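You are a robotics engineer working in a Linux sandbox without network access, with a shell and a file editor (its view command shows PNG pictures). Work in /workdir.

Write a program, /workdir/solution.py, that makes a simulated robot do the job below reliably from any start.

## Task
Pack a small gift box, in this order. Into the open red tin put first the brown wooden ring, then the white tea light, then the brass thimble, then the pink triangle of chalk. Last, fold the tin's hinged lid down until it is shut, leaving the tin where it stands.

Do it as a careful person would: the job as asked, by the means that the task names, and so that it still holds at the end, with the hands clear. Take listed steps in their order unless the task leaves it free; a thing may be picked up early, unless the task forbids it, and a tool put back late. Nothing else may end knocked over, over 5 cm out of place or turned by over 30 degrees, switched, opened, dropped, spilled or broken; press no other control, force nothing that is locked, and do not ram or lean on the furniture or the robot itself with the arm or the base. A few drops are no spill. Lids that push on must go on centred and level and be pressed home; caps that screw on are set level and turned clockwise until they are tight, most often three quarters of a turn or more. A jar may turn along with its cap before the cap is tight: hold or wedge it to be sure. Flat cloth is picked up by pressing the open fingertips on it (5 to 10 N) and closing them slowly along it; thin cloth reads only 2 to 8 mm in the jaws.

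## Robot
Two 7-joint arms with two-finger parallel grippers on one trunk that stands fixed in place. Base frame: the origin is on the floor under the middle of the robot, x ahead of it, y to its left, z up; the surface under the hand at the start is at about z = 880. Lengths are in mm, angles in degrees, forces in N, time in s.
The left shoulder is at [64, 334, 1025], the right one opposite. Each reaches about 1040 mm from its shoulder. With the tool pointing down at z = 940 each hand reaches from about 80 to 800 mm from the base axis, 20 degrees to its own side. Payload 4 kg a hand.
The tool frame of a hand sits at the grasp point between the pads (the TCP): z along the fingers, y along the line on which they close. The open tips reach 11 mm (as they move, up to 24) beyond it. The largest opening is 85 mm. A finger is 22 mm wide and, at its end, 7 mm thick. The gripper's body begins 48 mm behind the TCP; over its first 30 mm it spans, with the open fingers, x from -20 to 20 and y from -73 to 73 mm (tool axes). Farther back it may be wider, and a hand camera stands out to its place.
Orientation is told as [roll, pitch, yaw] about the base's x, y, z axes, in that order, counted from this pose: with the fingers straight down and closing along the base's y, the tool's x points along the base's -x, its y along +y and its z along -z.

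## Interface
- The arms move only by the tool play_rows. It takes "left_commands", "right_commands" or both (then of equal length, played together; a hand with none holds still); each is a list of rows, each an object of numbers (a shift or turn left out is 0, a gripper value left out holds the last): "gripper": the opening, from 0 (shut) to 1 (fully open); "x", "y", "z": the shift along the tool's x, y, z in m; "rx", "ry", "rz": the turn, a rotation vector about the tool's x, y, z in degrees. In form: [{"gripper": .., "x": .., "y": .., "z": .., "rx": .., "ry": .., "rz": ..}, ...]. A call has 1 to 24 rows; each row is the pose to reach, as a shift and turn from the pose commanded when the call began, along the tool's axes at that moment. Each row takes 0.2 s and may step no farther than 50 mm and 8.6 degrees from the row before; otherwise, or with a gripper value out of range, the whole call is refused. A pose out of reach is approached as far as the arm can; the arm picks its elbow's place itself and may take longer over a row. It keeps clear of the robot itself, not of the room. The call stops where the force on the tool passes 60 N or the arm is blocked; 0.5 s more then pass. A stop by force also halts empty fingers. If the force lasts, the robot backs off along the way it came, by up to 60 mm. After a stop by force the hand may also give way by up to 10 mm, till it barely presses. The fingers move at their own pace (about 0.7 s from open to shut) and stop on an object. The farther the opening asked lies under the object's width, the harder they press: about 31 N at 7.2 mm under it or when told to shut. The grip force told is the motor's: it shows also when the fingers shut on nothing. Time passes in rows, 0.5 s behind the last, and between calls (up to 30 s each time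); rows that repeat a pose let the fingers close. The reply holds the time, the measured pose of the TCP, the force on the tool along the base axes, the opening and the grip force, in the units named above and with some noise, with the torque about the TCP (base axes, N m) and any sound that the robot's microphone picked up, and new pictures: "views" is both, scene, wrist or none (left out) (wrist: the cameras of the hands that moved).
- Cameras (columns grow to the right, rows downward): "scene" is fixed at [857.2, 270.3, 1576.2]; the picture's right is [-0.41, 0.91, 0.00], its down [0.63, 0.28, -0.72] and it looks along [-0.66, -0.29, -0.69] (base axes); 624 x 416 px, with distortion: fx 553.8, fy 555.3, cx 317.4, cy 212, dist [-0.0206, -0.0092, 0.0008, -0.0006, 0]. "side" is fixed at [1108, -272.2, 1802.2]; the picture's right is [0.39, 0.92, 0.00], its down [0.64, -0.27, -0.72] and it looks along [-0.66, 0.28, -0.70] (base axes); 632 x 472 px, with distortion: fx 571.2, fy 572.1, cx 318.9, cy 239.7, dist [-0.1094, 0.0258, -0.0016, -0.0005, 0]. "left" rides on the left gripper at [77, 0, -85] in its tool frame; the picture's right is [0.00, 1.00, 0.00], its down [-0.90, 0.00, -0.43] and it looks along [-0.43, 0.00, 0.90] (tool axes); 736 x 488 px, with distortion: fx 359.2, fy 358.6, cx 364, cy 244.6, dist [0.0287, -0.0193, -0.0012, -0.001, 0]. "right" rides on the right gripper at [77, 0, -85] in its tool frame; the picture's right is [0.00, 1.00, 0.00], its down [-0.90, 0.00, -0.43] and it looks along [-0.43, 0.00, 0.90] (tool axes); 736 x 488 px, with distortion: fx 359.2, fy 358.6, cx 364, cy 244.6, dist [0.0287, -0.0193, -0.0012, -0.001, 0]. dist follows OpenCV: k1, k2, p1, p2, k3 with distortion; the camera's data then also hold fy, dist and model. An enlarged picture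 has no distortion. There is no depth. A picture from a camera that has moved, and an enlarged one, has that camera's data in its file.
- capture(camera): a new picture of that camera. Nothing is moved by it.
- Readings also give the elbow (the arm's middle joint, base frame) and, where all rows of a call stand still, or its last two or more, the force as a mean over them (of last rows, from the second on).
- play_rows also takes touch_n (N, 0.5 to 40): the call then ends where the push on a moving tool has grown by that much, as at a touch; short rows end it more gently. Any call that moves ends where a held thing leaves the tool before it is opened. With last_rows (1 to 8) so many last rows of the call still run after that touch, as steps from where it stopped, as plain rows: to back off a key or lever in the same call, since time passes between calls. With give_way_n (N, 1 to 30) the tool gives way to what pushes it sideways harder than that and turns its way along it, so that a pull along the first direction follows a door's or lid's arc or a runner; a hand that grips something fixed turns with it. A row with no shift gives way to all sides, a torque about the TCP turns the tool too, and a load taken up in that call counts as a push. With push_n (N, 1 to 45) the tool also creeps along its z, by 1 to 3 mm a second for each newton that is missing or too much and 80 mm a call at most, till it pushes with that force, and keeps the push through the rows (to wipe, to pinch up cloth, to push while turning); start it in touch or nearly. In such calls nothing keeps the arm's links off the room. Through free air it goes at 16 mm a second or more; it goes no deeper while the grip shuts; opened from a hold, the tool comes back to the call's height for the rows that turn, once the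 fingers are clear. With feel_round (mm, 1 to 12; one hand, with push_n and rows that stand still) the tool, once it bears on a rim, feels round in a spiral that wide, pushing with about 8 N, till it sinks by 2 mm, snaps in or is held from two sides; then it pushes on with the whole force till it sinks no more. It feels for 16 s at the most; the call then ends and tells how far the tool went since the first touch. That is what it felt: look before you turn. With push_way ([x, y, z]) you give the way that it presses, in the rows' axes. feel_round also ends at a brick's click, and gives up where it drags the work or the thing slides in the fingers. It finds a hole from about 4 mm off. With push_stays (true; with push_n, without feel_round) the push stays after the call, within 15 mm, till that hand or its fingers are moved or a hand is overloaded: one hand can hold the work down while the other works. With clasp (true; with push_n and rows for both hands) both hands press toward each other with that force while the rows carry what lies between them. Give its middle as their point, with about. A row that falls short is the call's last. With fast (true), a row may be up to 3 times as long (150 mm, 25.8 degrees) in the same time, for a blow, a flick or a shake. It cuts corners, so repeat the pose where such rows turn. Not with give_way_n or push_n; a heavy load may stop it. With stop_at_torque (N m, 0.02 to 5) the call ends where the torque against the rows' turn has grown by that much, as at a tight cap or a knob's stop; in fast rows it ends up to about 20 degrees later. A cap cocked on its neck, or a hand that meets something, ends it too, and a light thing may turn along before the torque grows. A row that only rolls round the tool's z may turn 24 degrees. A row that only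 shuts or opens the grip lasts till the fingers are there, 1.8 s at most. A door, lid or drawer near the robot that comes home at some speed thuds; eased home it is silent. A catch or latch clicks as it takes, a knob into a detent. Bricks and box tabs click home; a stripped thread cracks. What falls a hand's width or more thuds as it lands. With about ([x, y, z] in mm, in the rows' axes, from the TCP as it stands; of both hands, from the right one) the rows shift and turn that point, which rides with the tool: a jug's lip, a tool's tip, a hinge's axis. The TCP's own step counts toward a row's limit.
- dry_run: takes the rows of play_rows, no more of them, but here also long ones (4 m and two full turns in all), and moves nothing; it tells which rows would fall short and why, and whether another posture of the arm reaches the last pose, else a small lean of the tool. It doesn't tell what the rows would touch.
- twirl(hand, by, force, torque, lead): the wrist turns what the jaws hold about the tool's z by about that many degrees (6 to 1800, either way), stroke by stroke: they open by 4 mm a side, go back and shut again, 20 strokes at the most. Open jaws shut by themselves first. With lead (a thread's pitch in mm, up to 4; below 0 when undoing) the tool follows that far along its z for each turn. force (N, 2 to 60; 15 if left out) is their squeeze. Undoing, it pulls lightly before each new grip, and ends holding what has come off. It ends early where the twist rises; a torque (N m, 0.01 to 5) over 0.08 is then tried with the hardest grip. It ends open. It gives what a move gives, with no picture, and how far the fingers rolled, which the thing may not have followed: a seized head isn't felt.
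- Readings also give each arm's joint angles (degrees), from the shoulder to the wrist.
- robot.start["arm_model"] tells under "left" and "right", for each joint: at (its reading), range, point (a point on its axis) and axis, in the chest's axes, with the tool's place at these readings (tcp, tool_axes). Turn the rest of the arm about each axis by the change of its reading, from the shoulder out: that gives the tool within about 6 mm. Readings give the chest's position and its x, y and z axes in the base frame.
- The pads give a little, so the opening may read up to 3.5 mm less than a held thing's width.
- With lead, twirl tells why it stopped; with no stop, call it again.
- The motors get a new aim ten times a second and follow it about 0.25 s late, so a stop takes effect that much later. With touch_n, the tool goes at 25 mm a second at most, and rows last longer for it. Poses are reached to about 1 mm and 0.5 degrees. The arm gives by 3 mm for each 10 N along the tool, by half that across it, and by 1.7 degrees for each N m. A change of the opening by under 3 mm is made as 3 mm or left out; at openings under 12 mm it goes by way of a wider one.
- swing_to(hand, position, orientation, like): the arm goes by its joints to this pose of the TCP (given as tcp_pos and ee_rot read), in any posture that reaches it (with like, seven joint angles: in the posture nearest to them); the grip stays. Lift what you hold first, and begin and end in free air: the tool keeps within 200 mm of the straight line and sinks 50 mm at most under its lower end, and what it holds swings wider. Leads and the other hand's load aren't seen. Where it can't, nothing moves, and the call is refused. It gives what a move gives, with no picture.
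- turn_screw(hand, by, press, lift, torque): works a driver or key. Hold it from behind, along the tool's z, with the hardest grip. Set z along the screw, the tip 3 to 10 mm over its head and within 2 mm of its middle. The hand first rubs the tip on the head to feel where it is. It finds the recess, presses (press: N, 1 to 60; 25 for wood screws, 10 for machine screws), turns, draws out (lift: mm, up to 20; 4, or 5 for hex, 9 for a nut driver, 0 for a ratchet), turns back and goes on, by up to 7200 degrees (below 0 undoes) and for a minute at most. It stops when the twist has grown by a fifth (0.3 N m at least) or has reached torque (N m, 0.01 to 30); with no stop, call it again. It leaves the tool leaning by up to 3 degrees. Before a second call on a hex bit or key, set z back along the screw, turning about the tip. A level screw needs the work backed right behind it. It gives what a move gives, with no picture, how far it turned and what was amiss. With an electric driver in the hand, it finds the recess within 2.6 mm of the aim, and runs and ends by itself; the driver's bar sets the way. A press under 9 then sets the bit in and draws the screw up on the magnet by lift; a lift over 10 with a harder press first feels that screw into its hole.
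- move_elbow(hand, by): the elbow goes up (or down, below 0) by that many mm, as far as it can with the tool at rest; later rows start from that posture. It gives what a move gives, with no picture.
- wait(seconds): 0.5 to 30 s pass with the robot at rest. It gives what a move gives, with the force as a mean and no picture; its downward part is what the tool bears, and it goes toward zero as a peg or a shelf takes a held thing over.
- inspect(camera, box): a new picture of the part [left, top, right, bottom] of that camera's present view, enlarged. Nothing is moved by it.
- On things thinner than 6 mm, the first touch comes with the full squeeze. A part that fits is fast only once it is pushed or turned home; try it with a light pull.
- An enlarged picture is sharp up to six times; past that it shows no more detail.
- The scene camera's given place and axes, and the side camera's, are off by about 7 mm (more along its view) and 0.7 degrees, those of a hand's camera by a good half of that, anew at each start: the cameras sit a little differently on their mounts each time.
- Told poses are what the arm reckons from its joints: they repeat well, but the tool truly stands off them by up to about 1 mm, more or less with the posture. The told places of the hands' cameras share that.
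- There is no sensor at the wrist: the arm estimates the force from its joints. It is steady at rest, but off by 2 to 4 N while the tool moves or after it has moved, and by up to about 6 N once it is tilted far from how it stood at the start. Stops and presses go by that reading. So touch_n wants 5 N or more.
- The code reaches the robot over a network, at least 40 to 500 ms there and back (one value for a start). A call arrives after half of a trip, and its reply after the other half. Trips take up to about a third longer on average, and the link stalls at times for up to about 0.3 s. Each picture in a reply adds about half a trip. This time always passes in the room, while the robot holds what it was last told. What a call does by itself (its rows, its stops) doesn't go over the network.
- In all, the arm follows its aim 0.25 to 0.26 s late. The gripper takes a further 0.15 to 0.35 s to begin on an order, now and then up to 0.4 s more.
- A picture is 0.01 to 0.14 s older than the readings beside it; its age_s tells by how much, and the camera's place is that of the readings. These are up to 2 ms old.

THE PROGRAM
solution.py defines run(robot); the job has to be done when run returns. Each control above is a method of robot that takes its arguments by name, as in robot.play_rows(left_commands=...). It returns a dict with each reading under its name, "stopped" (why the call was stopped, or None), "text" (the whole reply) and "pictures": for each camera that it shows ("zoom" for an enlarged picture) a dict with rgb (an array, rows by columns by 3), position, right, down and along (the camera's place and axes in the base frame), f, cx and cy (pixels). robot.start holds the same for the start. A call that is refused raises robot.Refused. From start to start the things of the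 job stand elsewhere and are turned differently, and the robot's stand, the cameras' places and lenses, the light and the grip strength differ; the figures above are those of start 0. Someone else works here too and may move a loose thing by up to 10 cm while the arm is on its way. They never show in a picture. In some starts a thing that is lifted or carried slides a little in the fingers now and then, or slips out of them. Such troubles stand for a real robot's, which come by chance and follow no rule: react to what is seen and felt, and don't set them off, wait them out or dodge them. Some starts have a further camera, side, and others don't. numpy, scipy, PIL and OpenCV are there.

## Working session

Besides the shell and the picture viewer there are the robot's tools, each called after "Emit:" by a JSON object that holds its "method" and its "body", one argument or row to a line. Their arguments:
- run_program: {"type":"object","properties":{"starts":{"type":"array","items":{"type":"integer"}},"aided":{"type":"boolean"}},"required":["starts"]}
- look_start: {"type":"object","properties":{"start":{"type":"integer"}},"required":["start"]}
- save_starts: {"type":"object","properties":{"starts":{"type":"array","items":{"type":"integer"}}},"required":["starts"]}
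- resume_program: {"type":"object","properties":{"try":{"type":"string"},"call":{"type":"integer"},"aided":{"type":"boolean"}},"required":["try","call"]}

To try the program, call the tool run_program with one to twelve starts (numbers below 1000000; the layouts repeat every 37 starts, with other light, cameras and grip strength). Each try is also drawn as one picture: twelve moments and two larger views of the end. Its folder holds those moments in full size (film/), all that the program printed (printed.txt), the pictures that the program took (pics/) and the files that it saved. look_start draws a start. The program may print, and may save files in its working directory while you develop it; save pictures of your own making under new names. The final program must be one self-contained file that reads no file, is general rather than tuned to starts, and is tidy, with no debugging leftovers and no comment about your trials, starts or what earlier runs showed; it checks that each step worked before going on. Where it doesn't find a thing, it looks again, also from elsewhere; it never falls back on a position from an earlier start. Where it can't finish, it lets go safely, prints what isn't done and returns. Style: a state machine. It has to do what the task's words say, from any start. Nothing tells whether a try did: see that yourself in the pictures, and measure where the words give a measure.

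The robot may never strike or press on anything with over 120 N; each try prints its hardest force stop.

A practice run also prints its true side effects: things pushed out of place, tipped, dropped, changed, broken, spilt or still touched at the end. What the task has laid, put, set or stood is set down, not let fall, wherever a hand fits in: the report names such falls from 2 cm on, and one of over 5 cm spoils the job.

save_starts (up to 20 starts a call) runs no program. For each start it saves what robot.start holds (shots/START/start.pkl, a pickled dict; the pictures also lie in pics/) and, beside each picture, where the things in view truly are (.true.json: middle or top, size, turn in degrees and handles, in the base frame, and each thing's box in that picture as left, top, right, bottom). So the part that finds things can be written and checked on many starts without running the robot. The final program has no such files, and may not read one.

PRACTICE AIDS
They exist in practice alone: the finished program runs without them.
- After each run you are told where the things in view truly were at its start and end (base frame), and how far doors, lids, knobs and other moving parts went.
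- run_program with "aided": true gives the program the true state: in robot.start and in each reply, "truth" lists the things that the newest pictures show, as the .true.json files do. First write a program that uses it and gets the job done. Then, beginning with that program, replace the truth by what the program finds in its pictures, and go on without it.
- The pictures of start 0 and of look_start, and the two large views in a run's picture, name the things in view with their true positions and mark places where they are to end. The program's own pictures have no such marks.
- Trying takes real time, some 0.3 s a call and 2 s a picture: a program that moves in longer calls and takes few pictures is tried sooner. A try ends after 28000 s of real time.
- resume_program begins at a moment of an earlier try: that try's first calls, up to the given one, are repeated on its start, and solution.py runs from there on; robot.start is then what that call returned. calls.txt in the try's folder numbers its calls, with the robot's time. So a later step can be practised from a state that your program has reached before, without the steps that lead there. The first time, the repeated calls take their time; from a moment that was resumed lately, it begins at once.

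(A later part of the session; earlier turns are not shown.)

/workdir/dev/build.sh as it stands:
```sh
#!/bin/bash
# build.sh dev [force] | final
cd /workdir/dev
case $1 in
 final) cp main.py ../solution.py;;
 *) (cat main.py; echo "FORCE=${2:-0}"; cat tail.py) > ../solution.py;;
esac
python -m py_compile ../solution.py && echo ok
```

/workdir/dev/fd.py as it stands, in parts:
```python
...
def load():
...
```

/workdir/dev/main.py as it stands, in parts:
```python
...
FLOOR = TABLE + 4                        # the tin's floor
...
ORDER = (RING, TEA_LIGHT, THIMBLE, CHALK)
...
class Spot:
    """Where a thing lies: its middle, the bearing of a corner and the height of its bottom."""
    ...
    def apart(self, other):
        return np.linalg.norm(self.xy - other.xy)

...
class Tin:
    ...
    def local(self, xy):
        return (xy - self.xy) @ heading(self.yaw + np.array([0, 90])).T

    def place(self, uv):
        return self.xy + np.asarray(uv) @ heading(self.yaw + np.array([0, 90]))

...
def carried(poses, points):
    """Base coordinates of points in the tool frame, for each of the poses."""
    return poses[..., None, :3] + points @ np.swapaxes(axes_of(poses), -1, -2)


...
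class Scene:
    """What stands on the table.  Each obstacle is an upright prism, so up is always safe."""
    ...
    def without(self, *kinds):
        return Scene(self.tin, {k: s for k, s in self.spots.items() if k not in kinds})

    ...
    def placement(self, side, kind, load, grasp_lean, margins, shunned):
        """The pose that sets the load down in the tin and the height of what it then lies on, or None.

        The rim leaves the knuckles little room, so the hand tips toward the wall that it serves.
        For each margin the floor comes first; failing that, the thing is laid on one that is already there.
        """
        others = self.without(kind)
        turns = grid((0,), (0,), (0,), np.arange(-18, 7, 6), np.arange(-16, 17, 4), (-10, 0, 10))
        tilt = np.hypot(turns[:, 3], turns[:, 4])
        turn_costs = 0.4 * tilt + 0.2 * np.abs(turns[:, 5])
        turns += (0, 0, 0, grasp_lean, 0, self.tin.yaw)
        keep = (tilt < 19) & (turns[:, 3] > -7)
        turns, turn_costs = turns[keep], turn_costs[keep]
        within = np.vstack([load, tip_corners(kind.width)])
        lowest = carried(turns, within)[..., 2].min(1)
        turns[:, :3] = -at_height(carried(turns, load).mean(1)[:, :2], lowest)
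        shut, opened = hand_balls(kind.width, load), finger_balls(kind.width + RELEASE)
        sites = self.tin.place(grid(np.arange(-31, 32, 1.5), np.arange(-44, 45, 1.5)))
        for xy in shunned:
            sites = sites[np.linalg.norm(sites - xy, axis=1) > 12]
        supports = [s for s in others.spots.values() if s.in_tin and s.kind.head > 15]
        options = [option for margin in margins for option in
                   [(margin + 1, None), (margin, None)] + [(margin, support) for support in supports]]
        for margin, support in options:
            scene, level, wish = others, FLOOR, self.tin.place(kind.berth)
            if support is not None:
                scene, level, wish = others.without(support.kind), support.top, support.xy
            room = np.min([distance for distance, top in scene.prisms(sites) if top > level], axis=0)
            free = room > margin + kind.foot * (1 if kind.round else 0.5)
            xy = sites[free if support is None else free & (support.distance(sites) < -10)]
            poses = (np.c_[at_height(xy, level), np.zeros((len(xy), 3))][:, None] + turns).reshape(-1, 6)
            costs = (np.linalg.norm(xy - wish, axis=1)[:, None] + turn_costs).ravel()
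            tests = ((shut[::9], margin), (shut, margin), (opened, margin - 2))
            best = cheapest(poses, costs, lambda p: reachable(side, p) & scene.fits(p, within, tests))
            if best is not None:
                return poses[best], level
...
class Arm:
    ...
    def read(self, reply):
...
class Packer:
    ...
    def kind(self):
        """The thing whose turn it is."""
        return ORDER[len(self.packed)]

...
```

View /workdir/dev/mo.png

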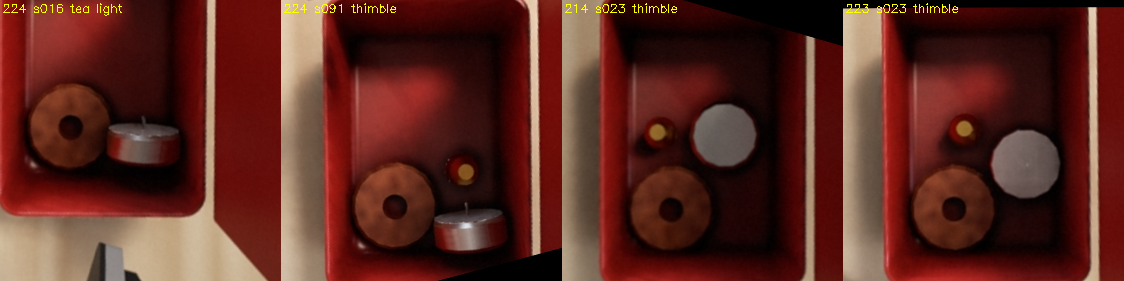

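Emit:
{"method": "run_program", "body": {
  "starts": [214,223,224,225,226,227,228,229],
  "aided": true
}}

```text
start 214: the program ran to its end; ended at 242 s after 126 calls; force stops 0; side effects: none; picture: runs/035_start214/film.png
truly, at the start (base frame, mm): cedar ring middle [255.0, -48.0, 885.0], turned 124.0 degrees; red hinged tin top [450.0, 0.0, 884.0], turned -90.0 degrees; tea light middle [433.0, -120.0, 887.0], turned 80.0 degrees; thimble middle [267.0, 172.0, 890.0], turned -25.0 degrees; tailors chalk middle [357.0, 186.0, 883.0], turned 135.0 degrees; red hinged tin lid middle [501.0, 0.0, 988.0], turned to 92.0 degrees (shut 0.0, open 105.0); striped tea towel middle [449.0, -310.0, 881.0], its own corners [[669.0, -446.0, 881.0], [641.0, -146.0, 881.0], [239.0, -180.0, 881.0], [268.0, -480.0, 881.0]], 100% lying open; red hinged tin middle [450.0, 0.0, 910.0], turned -90.0 degrees; folded hand towel middle [788.0, -277.0, 966.0], its own corners [[709.0, -388.0, 985.0], [685.0, -378.0, 978.0], [881.0, -381.0, 963.0], [863.0, -385.0, 971.0]], 19% lying open; folded hand towel middle [787.0, -273.0, 932.0], turned 90.0 degrees
truly, at the end (base frame, mm): cedar ring middle [436.0, 37.0, 889.0], turned -59.0 degrees; tea light middle [472.0, 38.0, 897.0], turned 32.0 degrees; thimble middle [464.0, -1.0, 894.0], turned -154.0 degrees; tailors chalk middle [433.0, -27.0, 887.0], turned 0.0 degrees; red hinged tin lid middle [449.0, 0.0, 943.0], turned to -0.0 degrees (shut 0.0, open 105.0); ironing press plug middle [255.0, -560.0, 928.0], turned 90.0 degrees; striped tea towel middle [449.0, -310.0, 881.0], its own corners [[669.0, -446.0, 881.0], [641.0, -146.0, 881.0], [239.0, -180.0, 881.0], [268.0, -480.0, 881.0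]], 100% lying open; ironing press cord middle [497.0, -550.0, 895.0]
truly, parts that move: red hinged tin lid turns from 0 (shut) to 105 (open) degrees: 92 at the start, -0 to 92 on the way, -0 at the end
CARRY: probe drop
All four things are in the tin, and its lid is shut.

start 223: the program ran to its end; ended at 302 s after 138 calls; force stops 0; side effects: none; picture: runs/035_start223/film.png
truly, at the start (base frame, mm): cedar ring middle [237.0, -154.0, 885.0], turned -141.0 degrees; red hinged tin top [450.0, -50.0, 884.0], turned -90.0 degrees; tea light middle [552.0, -46.0, 887.0], turned 120.0 degrees; thimble middle [335.0, -153.0, 890.0], turned 105.0 degrees; tailors chalk middle [364.0, 39.0, 883.0], turned 157.0 degrees; red hinged tin lid middle [501.0, -50.0, 988.0], turned to 92.0 degrees (shut 0.0, open 105.0); red hinged tin middle [450.0, -50.0, 910.0], turned -90.0 degrees; striped tea towel middle [449.0, -360.0, 881.0], its own corners [[669.0, -496.0, 881.0], [641.0, -196.0, 881.0], [239.0, -230.0, 881.0], [268.0, -530.0, 881.0]], 100% lying open; folded hand towel middle [788.0, -327.0, 966.0], its own corners [[709.0, -438.0, 985.0], [685.0, -428.0, 978.0], [881.0, -431.0, 963.0], [863.0, -435.0, 971.0]], 19% lying open
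truly, at the end (base frame, mm): cedar ring middle [437.0, -13.0, 889.0], turned 37.0 degrees; red hinged tin top [450.0, -49.0, 884.0], turned -90.0 degrees; tea light middle [445.0, -75.0, 891.0], turned -33.0 degrees; thimble middle [478.0, -21.0, 894.0], turned -26.0 degrees; tailors chalk middle [443.0, -28.0, 897.0], turned -120.0 degrees; red hinged tin lid middle [449.0, -49.0, 943.0], turned to -0.0 degrees (shut 0.0, open 105.0); ironing press plug middle [255.0, -610.0, 928.0], turned 90.0 degrees; striped tea towel middle [449.0, -360.0, 881.0], its own corners [[669.0, -496.0, 881.0], [641.0, -196.0, 881.0], [239.0, -230.0, 881.0], [268.0, -530.0, 881.0]], 100% lying open; ironing press cord middle [497.0, -600.0, 895.0]
truly, parts that move: red hinged tin lid turns from 0 (shut) to 105 (open) degrees: 92 at the start, -0 to 92 on the way, -0 at the end
CARRY: probe drop
All four things are in the tin, and its lid is shut.

start 224: the program ran to its end; ended at 275 s after 176 calls; force stops 0; side effects: none; picture: runs/035_start224/film.png
truly, at the start (base frame, mm): cedar ring middle [452.0, -114.0, 885.0], turned -105.0 degrees; red hinged tin top [500.0, 0.0, 884.0], turned -90.0 degrees; tea light middle [350.0, 38.0, 887.0], turned 58.0 degrees; thimble middle [366.0, -120.0, 890.0], turned -16.0 degrees; tailors chalk middle [385.0, 205.0, 883.0], turned -136.0 degrees; red hinged tin lid middle [551.0, 0.0, 988.0], turned to 92.0 degrees (shut 0.0, open 105.0); red hinged tin middle [500.0, 0.0, 910.0], turned -90.0 degrees; striped tea towel middle [499.0, -310.0, 881.0], its own corners [[719.0, -446.0, 881.0], [691.0, -146.0, 881.0], [289.0, -180.0, 881.0], [318.0, -480.0, 881.0]], 100% lying open
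truly, at the end (base frame, mm): cedar ring middle [485.0, 39.0, 889.0], turned 150.0 degrees; thimble middle [533.0, 29.0, 892.0], turned -37.0 degrees; tailors chalk middle [485.0, -34.0, 887.0], turned 109.0 degrees; red hinged tin lid middle [500.0, 1.0, 943.0], turned to -0.0 degrees (shut 0.0, open 105.0); ironing press plug middle [305.0, -560.0, 928.0], turned 90.0 degrees; striped tea towel middle [499.0, -310.0, 881.0], its own corners [[719.0, -446.0, 881.0], [691.0, -146.0, 881.0], [289.0, -180.0, 881.0], [318.0, -480.0, 881.0]], 100% lying open
truly, parts that move: red hinged tin lid turns from 0 (shut) to 105 (open) degrees: 92 at the start, -0 to 92 on the way, -0 at the end
CARRY: probe drop
CHECK_PACKED: the white tea light is not seen in the tin
Not certain: the white tea light was let go in the tin, and then seen neither there nor elsewhere.

start 225: the program ran to its end; ended at 424 s after 239 calls; force stops 0; side effects: none; picture: runs/035_start225/film.png
truly, at the start (base frame, mm): cedar ring middle [338.0, -142.0, 885.0], turned -119.0 degrees; red hinged tin top [550.0, -100.0, 884.0], turned -90.0 degrees; tea light middle [571.0, 106.0, 887.0], turned -122.0 degrees; thimble middle [335.0, -220.0, 890.0], turned 129.0 degrees; tailors chalk middle [356.0, 84.0, 883.0], turned 100.0 degrees; red hinged tin lid middle [601.0, -100.0, 988.0], turned to 92.0 degrees (shut 0.0, open 105.0); red hinged tin middle [550.0, -100.0, 910.0], turned -90.0 degrees; striped tea towel middle [549.0, -410.0, 881.0], its own corners [[769.0, -546.0, 881.0], [741.0, -246.0, 881.0], [339.0, -280.0, 881.0], [368.0, -580.0, 881.0]], 100% lying open
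truly, at the end (base frame, mm): cedar ring middle [536.0, -60.0, 889.0], turned 136.0 degrees; red hinged tin top [550.0, -98.0, 884.0], turned -91.0 degrees; tea light middle [584.0, -59.0, 903.0], turned -91.0 degrees; thimble middle [576.0, -100.0, 894.0], turned 70.0 degrees; tailors chalk middle [533.0, -122.0, 887.0], turned -1.0 degrees; red hinged tin lid middle [549.0, -98.0, 943.0], turned to -0.0 degrees (shut 0.0, open 105.0); ironing press plug middle [355.0, -660.0, 928.0], turned 90.0 degrees
truly, parts that move: red hinged tin lid turns from 0 (shut) to 105 (open) degrees: 92 at the start, -0 to 92 on the way, -0 at the end
CARRY: probe drop
CHECK_PACKED: the white tea light is not seen in the tin
Not certain: the white tea light was let go in the tin, and then seen neither there nor elsewhere.

start 226: the program ran to its end; ended at 798 s after 394 calls; force stops 0; side effects: none; picture: runs/035_start226/film.png
truly, at the start (base frame, mm): cedar ring middle [383.0, 89.0, 885.0], turned -57.0 degrees; red hinged tin top [450.0, -50.0, 884.0], turned -90.0 degrees; tea light middle [272.0, -127.0, 887.0], turned 44.0 degrees; thimble middle [337.0, -146.0, 890.0], turned 108.0 degrees; tailors chalk middle [308.0, 137.0, 883.0], turned -51.0 degrees; red hinged tin lid middle [501.0, -50.0, 988.0], turned to 92.0 degrees (shut 0.0, open 105.0); red hinged tin middle [450.0, -50.0, 910.0], turned -90.0 degrees; striped tea towel middle [449.0, -360.0, 881.0], its own corners [[669.0, -496.0, 881.0], [641.0, -196.0, 881.0], [239.0, -230.0, 881.0], [268.0, -530.0, 881.0]], 100% lying open
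truly, at the end (base frame, mm): cedar ring middle [434.0, -15.0, 889.0], turned 164.0 degrees; red hinged tin top [450.0, -50.0, 884.0], turned -90.0 degrees; tea light middle [470.0, -44.0, 891.0], turned 20.0 degrees; thimble middle [434.0, -55.0, 894.0], turned -25.0 degrees; tailors chalk middle [293.0, 128.0, 883.0], turned -43.0 degrees; red hinged tin lid middle [501.0, -50.0, 988.0], turned to 92.0 degrees (shut 0.0, open 105.0); ironing press plug middle [255.0, -610.0, 928.0], turned 90.0 degrees; striped tea towel middle [449.0, -360.0, 881.0], its own corners [[669.0, -496.0, 881.0], [641.0, -196.0, 881.0], [239.0, -230.0, 881.0], [268.0, -530.0, 881.0]], 100% lying open; ironing press cord middle [497.0, -600.0, 895.0]
truly, parts that move: red hinged tin lid turns from 0 (shut) to 105 (open) degrees: 92 at the start, 92 to 92 on the way, 92 at the end
CARRY: probe drop
CARRY: there is no room for the pink chalk in the tin
CARRY: there is no room for the pink chalk in the tin
CARRY: there is no room for the pink chalk in the tin
CARRY: there is no room for the pink chalk in the tin
CARRY: there is no room for the pink chalk in the tin
CARRY: there is no room for the pink chalk in the tin
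CARRY: there is no room for the pink chalk in the tin
CARRY: there is no room for the pink chalk in the tin
CARRY: there is no room for the pink chalk in the tin
CARRY: there is no room for the pink chalk in the tin
CARRY: there is no room for the pink chalk in the tin
CARRY: there is no room for the pink chalk in the tin
CARRY: there is no room for the pink chalk in the tin
CARRY: there is no room for the pink chalk in the tin
CARRY: there is no room for the pink chalk in the tin
Not done: the pink chalk is not in the tin.
Not done: the lid is not shut.

start 227: the program ran to its end; ended at 214 s after 129 calls; force stops 0; side effects: none; picture: runs/035_start227/film.png
truly, at the start (base frame, mm): cedar ring middle [277.0, -65.0, 885.0], turned -176.0 degrees; red hinged tin top [500.0, -100.0, 884.0], turned -90.0 degrees; tea light middle [458.0, 102.0, 887.0], turned 4.0 degrees; thimble middle [404.0, -101.0, 890.0], turned -28.0 degrees; tailors chalk middle [408.0, -180.0, 883.0], turned -102.0 degrees; red hinged tin lid middle [551.0, -100.0, 988.0], turned to 92.0 degrees (shut 0.0, open 105.0); red hinged tin middle [500.0, -100.0, 910.0], turned -90.0 degrees; striped tea towel middle [499.0, -410.0, 881.0], its own corners [[719.0, -546.0, 881.0], [691.0, -246.0, 881.0], [289.0, -280.0, 881.0], [318.0, -580.0, 881.0]], 100% lying open
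truly, at the end (base frame, mm): cedar ring middle [487.0, -63.0, 889.0], turned 21.0 degrees; red hinged tin top [500.0, -100.0, 884.0], turned -90.0 degrees; tea light middle [506.0, -111.0, 891.0], turned -8.0 degrees; thimble middle [528.0, -65.0, 894.0], turned -86.0 degrees; tailors chalk middle [506.0, -113.0, 902.0], turned -118.0 degrees; red hinged tin lid middle [499.0, -100.0, 943.0], turned to -0.0 degrees (shut 0.0, open 105.0); ironing press plug middle [305.0, -660.0, 928.0], turned 90.0 degrees; striped tea towel middle [499.0, -410.0, 881.0], its own corners [[719.0, -546.0, 881.0], [691.0, -246.0, 881.0], [289.0, -280.0, 881.0], [318.0, -580.0, 881.0]], 100% lying open
truly, parts that move: red hinged tin lid turns from 0 (shut) to 105 (open) degrees: 92 at the start, -0 to 92 on the way, -0 at the end
CARRY: probe drop
All four things are in the tin, and its lid is shut.

start 228: the program ran to its end; ended at 278 s after 152 calls; force stops 0; side effects: none; picture: runs/035_start228/film.png
truly, at the start (base frame, mm): cedar ring middle [340.0, 84.0, 885.0], turned -150.0 degrees; red hinged tin top [500.0, 0.0, 884.0], turned -90.0 degrees; tea light middle [300.0, 208.0, 887.0], turned -121.0 degrees; thimble middle [494.0, 193.0, 890.0], turned -165.0 degrees; tailors chalk middle [613.0, 223.0, 883.0], turned -31.0 degrees; red hinged tin lid middle [551.0, 0.0, 988.0], turned to 92.0 degrees (shut 0.0, open 105.0); red hinged tin middle [500.0, 0.0, 910.0], turned -90.0 degrees; striped tea towel middle [499.0, -310.0, 881.0], its own corners [[719.0, -446.0, 881.0], [691.0, -146.0, 881.0], [289.0, -180.0, 881.0], [318.0, -480.0, 881.0]], 100% lying open
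truly, at the end (base frame, mm): cedar ring middle [486.0, 36.0, 889.0], turned 83.0 degrees; red hinged tin top [500.0, 0.0, 884.0], turned -90.0 degrees; tea light middle [518.0, -20.0, 891.0], turned 10.0 degrees; thimble middle [529.0, 29.0, 894.0], turned 136.0 degrees; tailors chalk middle [492.0, -35.0, 887.0], turned -116.0 degrees; red hinged tin lid middle [499.0, 0.0, 943.0], turned to -0.0 degrees (shut 0.0, open 105.0); ironing press plug middle [305.0, -560.0, 928.0], turned 90.0 degrees; striped tea towel middle [499.0, -310.0, 881.0], its own corners [[719.0, -446.0, 881.0], [691.0, -146.0, 881.0], [289.0, -180.0, 881.0], [318.0, -480.0, 881.0]], 100% lying open
truly, parts that move: red hinged tin lid turns from 0 (shut) to 105 (open) degrees: 92 at the start, -0 to 92 on the way, -0 at the end
CARRY: probe drop
All four things are in the tin, and its lid is shut.

start 229: the program ran to its end; ended at 264 s after 132 calls; force stops 0; side effects: none; picture: runs/035_start229/film.png
truly, at the start (base frame, mm): cedar ring middle [329.0, -26.0, 885.0], turned -35.0 degrees; red hinged tin top [550.0, -50.0, 884.0], turned -90.0 degrees; tea light middle [379.0, 144.0, 887.0], turned -129.0 degrees; thimble middle [342.0, 54.0, 890.0], turned -56.0 degrees; tailors chalk middle [500.0, 157.0, 883.0], turned 97.0 degrees; red hinged tin lid middle [601.0, -50.0, 988.0], turned to 92.0 degrees (shut 0.0, open 105.0); red hinged tin middle [550.0, -50.0, 910.0], turned -90.0 degrees; striped tea towel middle [549.0, -360.0, 881.0], its own corners [[769.0, -496.0, 881.0], [741.0, -196.0, 881.0], [339.0, -230.0, 881.0], [368.0, -530.0, 881.0]], 100% lying open
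truly, at the end (base frame, mm): cedar ring middle [539.0, -11.0, 889.0], turned 160.0 degrees; red hinged tin top [551.0, -49.0, 884.0], turned -90.0 degrees; tea light middle [562.0, -47.0, 891.0], turned 112.0 degrees; thimble middle [528.0, -71.0, 894.0], turned -177.0 degrees; tailors chalk middle [556.0, -41.0, 902.0], turned -10.0 degrees; red hinged tin lid middle [550.0, -49.0, 943.0], turned to -0.0 degrees (shut 0.0, open 105.0); ironing press plug middle [355.0, -610.0, 928.0], turned 90.0 degrees
truly, parts that move: red hinged tin lid turns from 0 (shut) to 105 (open) degrees: 92 at the start, -0 to 92 on the way, -0 at the end
CARRY: probe drop
All four things are in the tin, and its lid is shut.
```

```bash
cd /workdir/dev; python - <<'E'
s=open('/workdir/dev/main.py').read()
def rep(old,new):
    global s
    assert s.count(old)==1,old
    s=s.replace(old,new)
rep('''        For each margin the floor comes first; failing that, the thing is laid on one that is already there.
''','''        For each margin the floor comes first, then the top of a broad thing that is already there.
        Failing both, it is laid over the packed things wherever the hand gets lowest.
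''')
rep('''        supports = [s for s in others.spots.values() if s.in_tin and s.kind.head > 15]
        options = [option for margin in margins for option in
                   [(margin + 1, None), (margin, None)] + [(margin, support) for support in supports]]
        for margin, support in options:
            scene, level, wish = others, FLOOR, self.tin.place(kind.berth)
            if support is not None:
                scene, level, wish = others.without(support.kind), support.top, support.xy
''','''        packed = sorted((spot for spot in others.spots.values() if spot.in_tin), key=lambda spot: spot.top)
        options = []
        for margin in margins:
            options += [(margin + 1, FLOOR, None), (margin, FLOOR, None)]
            options += [(margin, spot.top, spot) for spot in packed if spot.kind.head > 15]
        options += [(margins[-1] + 1, spot.top, None) for spot in packed]
        for margin, level, support in options:
            scene = others.without(*(spot.kind for spot in packed if spot.top <= level))
            wish = self.tin.place(kind.berth) if support is None else support.xy
''')
open('/workdir/dev/main.py','w').write(s)
E
cat > tpl2.py <<'E'
import glob,pickle,time,numpy as np,main as M
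from dataclasses import replace
np.set_printoptions(precision=1,suppress=True,linewidth=200)
K={k.name:k for k in M.ORDER}
d=pickle.load(open('../runs/034_start214/s028_carry_left.pkl','rb'))
d2=pickle.load(open('../runs/035_start228/'+sorted(f.split('/')[-1] for f in glob.glob('../runs/035_start228/s*_carry_left.pkl'))[-1],'rb'))
rng=np.random.default_rng(0); tin=M.Tin(450,-50,0,92)
for trial in range(24):
    spots={}
    for k in M.ORDER[:3]:
        while True:
            uv=rng.uniform(-1,1,2)*(42-k.foot,62-k.foot); s=M.Spot(k,tin.place(uv),0,M.FLOOR)
            if all(s.apart(o)>k.foot+o.kind.foot for o in spots.values()): break
        spots[k]=s
    if trial==0: spots={k:M.Spot(k,np.array(xy,float),0,M.FLOOR) for k,xy in zip(M.ORDER,((434,-15),(470,-44),(434,-55)))}
    sc=M.Scene(tin,spots); out=[]
    for L in (d['load'],d2['load']):
        t=time.process_time(); r=sc.placement('left',M.CHALK,L,0,(2.5,1),()); t=time.process_time()-t
        if r is None: out+=['NONE']; continue
        pose,level=r; pts=M.carried(pose,L)
        out+=[tin.local(pts[:,:2].mean(0)),int(level),pose[3:],round(t,1),'|']
    print([tin.local(s.xy).round().tolist() for s in spots.values()],*out)
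E
python tpl2.py; awk 'length>120' main.py
```

```text
[[-16.0, 35.0], [20.0, 6.0], [-16.0, -5.0]] [ -1.  -27.5] 899 [  6.   4. -10.] 2.5 | [ -1.  -27.5] 899 [  6.   4. -10.] 2.5 |
[[13.0, -36.0], [8.0, 13.0], [32.0, 50.0]] [ 0.5 13. ] 899 [6. 0. 0.] 0.4 | [ 0.5 13. ] 899 [6. 0. 0.] 0.4 |
[[7.0, 12.0], [17.0, -38.0], [-18.0, -47.0]] [ 0.5 11.5] 894 [6. 4. 0.] 0.1 | [ 0.5 11.5] 894 [6. 4. 0.] 0.1 |
[[-3.0, -23.0], [-14.0, 38.0], [29.0, -4.0]] [ -4. -23.] 894 [ 6. -4.  0.] 0.1 | [ -4. -23.] 894 [ 6. -4.  0.] 0.1 |
[[9.0, -0.0], [-22.0, 31.0], [31.0, 48.0]] [ 0.5 -0.5] 894 [6. 8. 0.] 0.4 | [ 0.5 -0.5] 894 [6. 8. 0.] 0.4 |
[[-13.0, 36.0], [-1.0, -23.0], [20.0, 44.0]] [-14.5  23.5] 894 [ 0. 16.  0.] 0.2 | [-14.5  23.5] 894 [ 0. 16.  0.] 0.2 |
[[-9.0, 3.0], [5.0, -41.0], [30.0, 7.0]] [-8.5  2.5] 894 [6. 0. 0.] 0.1 | [-8.5  2.5] 894 [6. 0. 0.] 0.1 |
[[-9.0, -20.0], [-4.0, 35.0], [-27.0, 16.0]] [ -8.5 -21.5] 894 [  6.   0. -10.] 0.0 | [ -8.5 -21.5] 894 [  6.   0. -10.] 0.0 |
[[-8.0, 16.0], [20.0, -32.0], [-1.0, 50.0]] [-8.5 16. ] 894 [ 6. 16.  0.] 0.2 | [-8.5 16. ] 894 [ 6. 16.  0.] 0.2 |
[[10.0, -15.0], [-11.0, 31.0], [25.0, 33.0]] [  2.  -24.5] 894 [ 6. -4. 10.] 0.2 | [  2.  -24.5] 894 [ 6. -4. 10.] 0.2 |
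[[6.0, 35.0], [17.0, -22.0], [-23.0, 18.0]] [-16.  -36.5] 884 [  6. -16.   0.] 0.7 | [-16.  -36.5] 884 [  6. -16.   0.] 0.7 |
[[8.0, -26.0], [-5.0, 35.0], [-20.0, 3.0]] [ -2.5 -21.5] 894 [  6.   0. -10.] 0.2 | [ -2.5 -21.5] 894 [  6.   0. -10.] 0.2 |
[[1.0, -31.0], [22.0, 6.0], [-32.0, 29.0]] [ -4. -32.] 894 [ 6. -8. 10.] 0.2 | [ -4. -32.] 894 [ 6. -8. 10.] 0.2 |
[[18.0, 7.0], [21.0, -37.0], [-21.0, -12.0]] [-2.5 17.5] 894 [ 6.  4. 10.] 1.4 | [-2.5 17.5] 894 [ 6.  4. 10.] 1.4 |
[[-16.0, 17.0], [19.0, -32.0], [-28.0, -45.0]] [-16.  16.] 894 [0. 4. 0.] 0.1 | [-16.  16.] 894 [0. 4. 0.] 0.1 |
[[14.0, 10.0], [17.0, -36.0], [-6.0, -52.0]] [ 0.5 10. ] 894 [6. 4. 0.] 0.4 | [ 0.5 10. ] 894 [6. 4. 0.] 0.4 |
[[9.0, 27.0], [3.0, -35.0], [-25.0, 46.0]] [ 0.5 19. ] 894 [6. 4. 0.] 0.2 | [ 0.5 19. ] 894 [6. 4. 0.] 0.2 |
[[7.0, 25.0], [4.0, -32.0], [-32.0, 22.0]] [ 0.5 19. ] 894 [6. 4. 0.] 0.1 | [ 0.5 19. ] 894 [6. 4. 0.] 0.1 |
[[8.0, 11.0], [5.0, -37.0], [-7.0, 52.0]] [0.5 8.5] 894 [ 6. 12.  0.] 0.1 | [0.5 8.5] 894 [ 6. 12.  0.] 0.1 |
[[16.0, -27.0], [4.0, 17.0], [-24.0, -20.0]] [ 0.5 17.5] 899 [6. 0. 0.] 0.2 | [ 0.5 17.5] 899 [6. 0. 0.] 0.2 |
[[8.0, 31.0], [-7.0, -22.0], [-28.0, -51.0]] [ 0.5 22. ] 894 [ 6. 12.  0.] 0.2 | [ 0.5 22. ] 894 [ 6. 12.  0.] 0.2 |
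[[3.0, -24.0], [-12.0, 21.0], [-30.0, -32.0]] [  3.5 -33.5] 894 [  6. -12.  10.] 0.3 | [  3.5 -33.5] 894 [  6. -12.  10.] 0.3 |
[[16.0, -26.0], [16.0, 28.0], [-19.0, 46.0]] [  5.  -27.5] 894 [  6. -16.  10.] 0.5 | [  5.  -27.5] 894 [  6. -16.  10.] 0.5 |
[[-15.0, -38.0], [-8.0, 42.0], [-21.0, 9.0]] [ -5.5 -33.5] 894 [  6.  -4. -10.] 1.7 | [ -5.5 -33.5] 894 [  6.  -4. -10.] 1.6 |
```

```bash
cd /workdir/dev; ./build.sh dev 16
```

```text
ok
```

Emit:
{"method": "run_program", "body": {
  "starts": [226,230,231,232,233,234,235,236],
  "aided": true
}}

```text
start 226: the program ran to its end; ended at 347 s after 166 calls; force stops 0; side effects: none; picture: runs/036_start226/film.png
truly, at the start (base frame, mm): cedar ring middle [383.0, 89.0, 885.0], turned -57.0 degrees; red hinged tin top [450.0, -50.0, 884.0], turned -90.0 degrees; tea light middle [272.0, -127.0, 887.0], turned 44.0 degrees; thimble middle [337.0, -146.0, 890.0], turned 108.0 degrees; tailors chalk middle [308.0, 137.0, 883.0], turned -51.0 degrees; red hinged tin lid middle [501.0, -50.0, 988.0], turned to 92.0 degrees (shut 0.0, open 105.0); red hinged tin middle [450.0, -50.0, 910.0], turned -90.0 degrees; striped tea towel middle [449.0, -360.0, 881.0], its own corners [[669.0, -496.0, 881.0], [641.0, -196.0, 881.0], [239.0, -230.0, 881.0], [268.0, -530.0, 881.0]], 100% lying open
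truly, at the end (base frame, mm): cedar ring middle [435.0, -11.0, 889.0], turned 160.0 degrees; tea light middle [449.0, -76.0, 891.0], turned -53.0 degrees; thimble middle [483.0, -43.0, 892.0], turned 169.0 degrees; tailors chalk middle [439.0, -30.0, 897.0], turned -119.0 degrees; red hinged tin lid middle [449.0, -49.0, 943.0], turned to -0.0 degrees (shut 0.0, open 105.0); ironing press plug middle [255.0, -610.0, 928.0], turned 90.0 degrees; striped tea towel middle [449.0, -360.0, 881.0], its own corners [[669.0, -496.0, 881.0], [641.0, -196.0, 881.0], [239.0, -230.0, 881.0], [268.0, -530.0, 881.0]], 100% lying open; ironing press cord middle [497.0, -600.0, 895.0]
truly, parts that move: red hinged tin lid turns from 0 (shut) to 105 (open) degrees: 92 at the start, -0 to 92 on the way, -0 at the end
GRASP: the thing slipped out of the fingers
CARRY: probe drop
CARRY: probe drop
GRASP: the thing slipped out of the fingers
All four things are in the tin, and its lid is shut.

start 230: the program ran to its end; ended at 250 s after 135 calls; force stops 0; side effects: none; picture: runs/036_start230/film.png
truly, at the start (base frame, mm): cedar ring middle [422.0, -210.0, 885.0], turned -14.0 degrees; red hinged tin top [500.0, -100.0, 884.0], turned -90.0 degrees; tea light middle [345.0, 119.0, 887.0], turned -54.0 degrees; thimble middle [397.0, 17.0, 890.0], turned 24.0 degrees; tailors chalk middle [311.0, -76.0, 883.0], turned -115.0 degrees; red hinged tin lid middle [551.0, -100.0, 988.0], turned to 92.0 degrees (shut 0.0, open 105.0); red hinged tin middle [500.0, -100.0, 910.0], turned -90.0 degrees; striped tea towel middle [500.0, -410.0, 881.0], its own corners [[720.0, -546.0, 881.0], [691.0, -246.0, 881.0], [289.0, -280.0, 881.0], [318.0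, -580.0, 881.0]], 100% lying open
truly, at the end (base frame, mm): cedar ring middle [483.0, -62.0, 889.0], turned -120.0 degrees; tea light middle [493.0, -138.0, 891.0], turned 95.0 degrees; thimble middle [510.0, -83.0, 892.0], turned -93.0 degrees; tailors chalk middle [496.0, -139.0, 902.0], turned -117.0 degrees; red hinged tin lid middle [499.0, -100.0, 943.0], turned to -0.0 degrees (shut 0.0, open 105.0); ironing press plug middle [305.0, -660.0, 928.0], turned 90.0 degrees; striped tea towel middle [500.0, -410.0, 881.0], its own corners [[720.0, -546.0, 881.0], [691.0, -246.0, 881.0], [289.0, -280.0, 881.0], [318.0, -580.0, 881.0]], 100% lying open
truly, parts that move: red hinged tin lid turns from 0 (shut) to 105 (open) degrees: 92 at the start, -0 to 92 on the way, -0 at the end
CARRY: probe drop
CARRY: probe drop
All four things are in the tin, and its lid is shut.

start 231: the program ran to its end; ended at 276 s after 154 calls; force stops 0; side effects: none; picture: runs/036_start231/film.png
truly, at the start (base frame, mm): cedar ring middle [331.0, -32.0, 885.0], turned -59.0 degrees; red hinged tin top [500.0, -50.0, 884.0], turned -90.0 degrees; tea light middle [595.0, 17.0, 887.0], turned 30.0 degrees; thimble middle [450.0, 41.0, 890.0], turned -160.0 degrees; tailors chalk middle [371.0, 39.0, 883.0], turned -99.0 degrees; red hinged tin lid middle [551.0, -50.0, 988.0], turned to 92.0 degrees (shut 0.0, open 105.0); red hinged tin middle [500.0, -50.0, 910.0], turned -90.0 degrees; striped tea towel middle [500.0, -360.0, 881.0], its own corners [[720.0, -496.0, 881.0], [691.0, -196.0, 881.0], [289.0, -230.0, 881.0], [318.0, -530.0, 881.0]], 100% lying open
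truly, at the end (base frame, mm): cedar ring middle [485.0, -14.0, 889.0], turned 167.0 degrees; tea light middle [512.0, -47.0, 891.0], turned 43.0 degrees; thimble middle [529.0, -101.0, 892.0], turned 81.0 degrees; tailors chalk middle [509.0, -50.0, 902.0], turned -131.0 degrees; red hinged tin lid middle [500.0, -51.0, 943.0], turned to -0.0 degrees (shut 0.0, open 105.0); ironing press plug middle [305.0, -610.0, 928.0], turned 90.0 degrees; striped tea towel middle [500.0, -360.0, 881.0], its own corners [[720.0, -496.0, 881.0], [691.0, -196.0, 881.0], [289.0, -230.0, 881.0], [318.0, -530.0, 881.0]], 100% lying open
truly, parts that move: red hinged tin lid turns from 0 (shut) to 105 (open) degrees: 92 at the start, -0 to 92 on the way, -0 at the end
CARRY: the thing slipped out of the fingers
CARRY: probe drop
CARRY: probe drop
All four things are in the tin, and its lid is shut.

start 232: the program ran to its end; ended at 466 s after 249 calls; force stops 0; side effects: none; picture: runs/036_start232/film.png
truly, at the start (base frame, mm): cedar ring middle [415.0, 66.0, 885.0], turned 152.0 degrees; red hinged tin top [550.0, -50.0, 884.0], turned -90.0 degrees; tea light middle [531.0, 56.0, 887.0], turned 51.0 degrees; thimble middle [449.0, -25.0, 890.0], turned -83.0 degrees; tailors chalk middle [442.0, 164.0, 883.0], turned 119.0 degrees; red hinged tin lid middle [601.0, -50.0, 988.0], turned to 92.0 degrees (shut 0.0, open 105.0); red hinged tin middle [550.0, -50.0, 910.0], turned -90.0 degrees
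truly, at the end (base frame, mm): cedar ring middle [537.0, -11.0, 889.0], turned 20.0 degrees; tea light middle [526.0, -91.0, 903.0], turned -86.0 degrees; thimble middle [557.0, -96.0, 892.0], turned 49.0 degrees; tailors chalk middle [538.0, -23.0, 897.0], turned -168.0 degrees; red hinged tin lid middle [549.0, -49.0, 943.0], turned to -0.0 degrees (shut 0.0, open 105.0); ironing press plug middle [355.0, -610.0, 928.0], turned 90.0 degrees
truly, parts that move: red hinged tin lid turns from 0 (shut) to 105 (open) degrees: 92 at the start, -0 to 92 on the way, -0 at the end
CARRY: probe drop
CHECK_PACKED: the white tea light is not seen in the tin
CARRY: probe drop
SET_DOWN: the pink chalk met something 21 mm over its place
CARRY: the thing slipped out of the fingers
Not certain: the white tea light was let go in the tin, and then seen neither there nor elsewhere.

start 233: the program ran to its end; ended at 302 s after 206 calls; force stops 0; side effects: none; picture: runs/036_start233/film.png
truly, at the start (base frame, mm): cedar ring middle [374.0, -36.0, 885.0], turned 143.0 degrees; red hinged tin top [500.0, -50.0, 884.0], turned -90.0 degrees; tea light middle [307.0, 118.0, 887.0], turned 78.0 degrees; thimble middle [293.0, 73.0, 890.0], turned -86.0 degrees; tailors chalk middle [513.0, 154.0, 883.0], turned -150.0 degrees; red hinged tin lid middle [551.0, -50.0, 988.0], turned to 92.0 degrees (shut 0.0, open 105.0); red hinged tin middle [500.0, -50.0, 910.0], turned -90.0 degrees; striped tea towel middle [499.0, -360.0, 881.0], its own corners [[719.0, -496.0, 881.0], [691.0, -196.0, 881.0], [289.0, -230.0, 881.0], [318.0, -530.0, 881.0]], 100% lying open
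truly, at the end (base frame, mm): cedar ring middle [483.0, -14.0, 889.0], turned 12.0 degrees; thimble middle [491.0, -19.0, 902.0], turned -106.0 degrees; tailors chalk middle [476.0, -85.0, 887.0], turned 119.0 degrees; red hinged tin lid middle [499.0, -50.0, 943.0], turned to -0.0 degrees (shut 0.0, open 105.0); ironing press plug middle [305.0, -610.0, 928.0], turned 90.0 degrees; striped tea towel middle [499.0, -360.0, 881.0], its own corners [[719.0, -496.0, 881.0], [691.0, -196.0, 881.0], [289.0, -230.0, 881.0], [318.0, -530.0, 881.0]], 100% lying open
truly, parts that move: red hinged tin lid turns from 0 (shut) to 105 (open) degrees: 92 at the start, -0 to 92 on the way, -0 at the end
CARRY: probe drop
CHECK_PACKED: the white tea light is not seen in the tin
CARRY: probe drop
Not certain: the white tea light was let go in the tin, and then seen neither there nor elsewhere.

start 234: the program ran to its end; ended at 327 s after 152 calls; force stops 0; side effects: none; picture: runs/036_start234/film.png
truly, at the start (base frame, mm): cedar ring middle [331.0, -158.0, 885.0], turned 84.0 degrees; red hinged tin top [550.0, -50.0, 884.0], turned -90.0 degrees; tea light middle [591.0, 73.0, 887.0], turned -2.0 degrees; thimble middle [561.0, 149.0, 890.0], turned -62.0 degrees; tailors chalk middle [468.0, 159.0, 883.0], turned -116.0 degrees; red hinged tin lid middle [601.0, -50.0, 988.0], turned to 92.0 degrees (shut 0.0, open 105.0); red hinged tin middle [550.0, -50.0, 910.0], turned -90.0 degrees; striped tea towel middle [550.0, -360.0, 881.0], its own corners [[770.0, -496.0, 881.0], [741.0, -196.0, 881.0], [339.0, -230.0, 881.0], [368.0, -530.0, 881.0]], 100% lying open
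truly, at the end (base frame, mm): cedar ring middle [532.0, -14.0, 889.0], turned -90.0 degrees; tea light middle [567.0, -65.0, 891.0], turned 157.0 degrees; thimble middle [544.0, -78.0, 892.0], turned 158.0 degrees; tailors chalk middle [527.0, -30.0, 897.0], turned 119.0 degrees; red hinged tin lid middle [549.0, -49.0, 943.0], turned to -0.0 degrees (shut 0.0, open 105.0); ironing press plug middle [355.0, -610.0, 928.0], turned 90.0 degrees
truly, parts that move: red hinged tin lid turns from 0 (shut) to 105 (open) degrees: 92 at the start, -0 to 92 on the way, -0 at the end
CARRY: probe drop
CARRY: probe drop
GRASP: the thing slipped out of the fingers
All four things are in the tin, and its lid is shut.

start 235: the program ran to its end; ended at 481 s after 230 calls; force stops 0; side effects: none; picture: runs/036_start235/film.png
truly, at the start (base frame, mm): cedar ring middle [308.0, -5.0, 885.0], turned -152.0 degrees; red hinged tin top [500.0, -50.0, 884.0], turned -90.0 degrees; tea light middle [271.0, 125.0, 887.0], turned 92.0 degrees; thimble middle [384.0, -142.0, 890.0], turned 23.0 degrees; tailors chalk middle [608.0, 174.0, 883.0], turned -140.0 degrees; red hinged tin lid middle [551.0, -50.0, 988.0], turned to 92.0 degrees (shut 0.0, open 105.0); red hinged tin middle [500.0, -50.0, 910.0], turned -90.0 degrees; striped tea towel middle [500.0, -360.0, 881.0], its own corners [[720.0, -496.0, 881.0], [691.0, -196.0, 881.0], [289.0, -230.0, 881.0], [318.0, -530.0, 881.0]], 100% lying open
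truly, at the end (base frame, mm): cedar ring middle [484.0, -10.0, 889.0], turned 51.0 degrees; red hinged tin top [500.0, -49.0, 884.0], turned -90.0 degrees; tea light middle [462.0, -191.0, 888.0], turned 33.0 degrees; thimble middle [384.0, -142.0, 890.0], turned 23.0 degrees; tailors chalk middle [608.0, 174.0, 883.0], turned -140.0 degrees; red hinged tin lid middle [551.0, -49.0, 988.0], turned to 92.0 degrees (shut 0.0, open 105.0); red hinged tin middle [500.0, -49.0, 910.0], turned -90.0 degrees; striped tea towel middle [500.0, -360.0, 881.0], its own corners [[720.0, -496.0, 881.0], [691.0, -196.0, 881.0], [289.0, -230.0, 881.0], [318.0, -530.0, 881.0]], 100% lying open; ironing press plug middle [305.0, -610.0, 928.0], turned 90.0 degrees; folded hand towel middle [838.0, -327.0, 966.0], its own corners [[759.0, -438.0, 985.0], [735.0, -427.0, 978.0], [931.0, -430.0, 963.0], [913.0, -435.0, 971.0]], 19% lying open; folded hand towel middle [837.0, -322.0, 932.0], turned 90.0 degrees; folded hand towel middle [841.0, -319.0, 897.0], turned 88.0 degrees; ironing press cord middle [547.0, -600.0, 895.0]
truly, parts that move: red hinged tin lid turns from 0 (shut) to 105 (open) degrees: 92 at the start, 92 to 92 on the way, 92 at the end
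CARRY: probe drop
RETREAT: the left arm fell short
Not done: the white tea light is not in the tin.
Not done: the brass thimble is not in the tin.
Not done: the pink chalk is not in the tin.
Not done: the lid is not shut.

start 236: the program ran to its end; ended at 291 s after 170 calls; force stops 0; side effects: none; picture: runs/036_start236/film.png
truly, at the start (base frame, mm): cedar ring middle [284.0, 133.0, 885.0], turned -128.0 degrees; red hinged tin top [450.0, 0.0, 884.0], turned -90.0 degrees; tea light middle [469.0, 196.0, 887.0], turned -167.0 degrees; thimble middle [373.0, 175.0, 890.0], turned -70.0 degrees; tailors chalk middle [538.0, 71.0, 883.0], turned 175.0 degrees; red hinged tin lid middle [501.0, 0.0, 988.0], turned to 92.0 degrees (shut 0.0, open 105.0); red hinged tin middle [450.0, 0.0, 910.0], turned -90.0 degrees; striped tea towel middle [450.0, -310.0, 881.0], its own corners [[670.0, -446.0, 881.0], [641.0, -146.0, 881.0], [239.0, -180.0, 881.0], [268.0, -480.0, 881.0]], 100% lying open
truly, at the end (base frame, mm): cedar ring middle [436.0, 36.0, 889.0], turned 111.0 degrees; red hinged tin top [450.0, 0.0, 884.0], turned -90.0 degrees; tea light middle [466.0, -20.0, 891.0], turned 8.0 degrees; thimble middle [416.0, 50.0, 901.0], turned -8.0 degrees; tailors chalk middle [434.0, -24.0, 887.0], turned 0.0 degrees; red hinged tin lid middle [449.0, 0.0, 943.0], turned to -0.0 degrees (shut 0.0, open 105.0); ironing press plug middle [255.0, -560.0, 928.0], turned 90.0 degrees; striped tea towel middle [450.0, -310.0, 881.0], its own corners [[670.0, -446.0, 881.0], [641.0, -146.0, 881.0], [239.0, -180.0, 881.0], [268.0, -480.0, 881.0]], 100% lying open; ironing press cord middle [497.0, -550.0, 895.0]
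truly, parts that move: red hinged tin lid turns from 0 (shut) to 105 (open) degrees: 92 at the start, -0 to 92 on the way, -0 at the end
CARRY: probe drop
GRASP: the white tea light is not seen between the fingers
CARRY: probe drop
All four things are in the tin, and its lid is shut.
```

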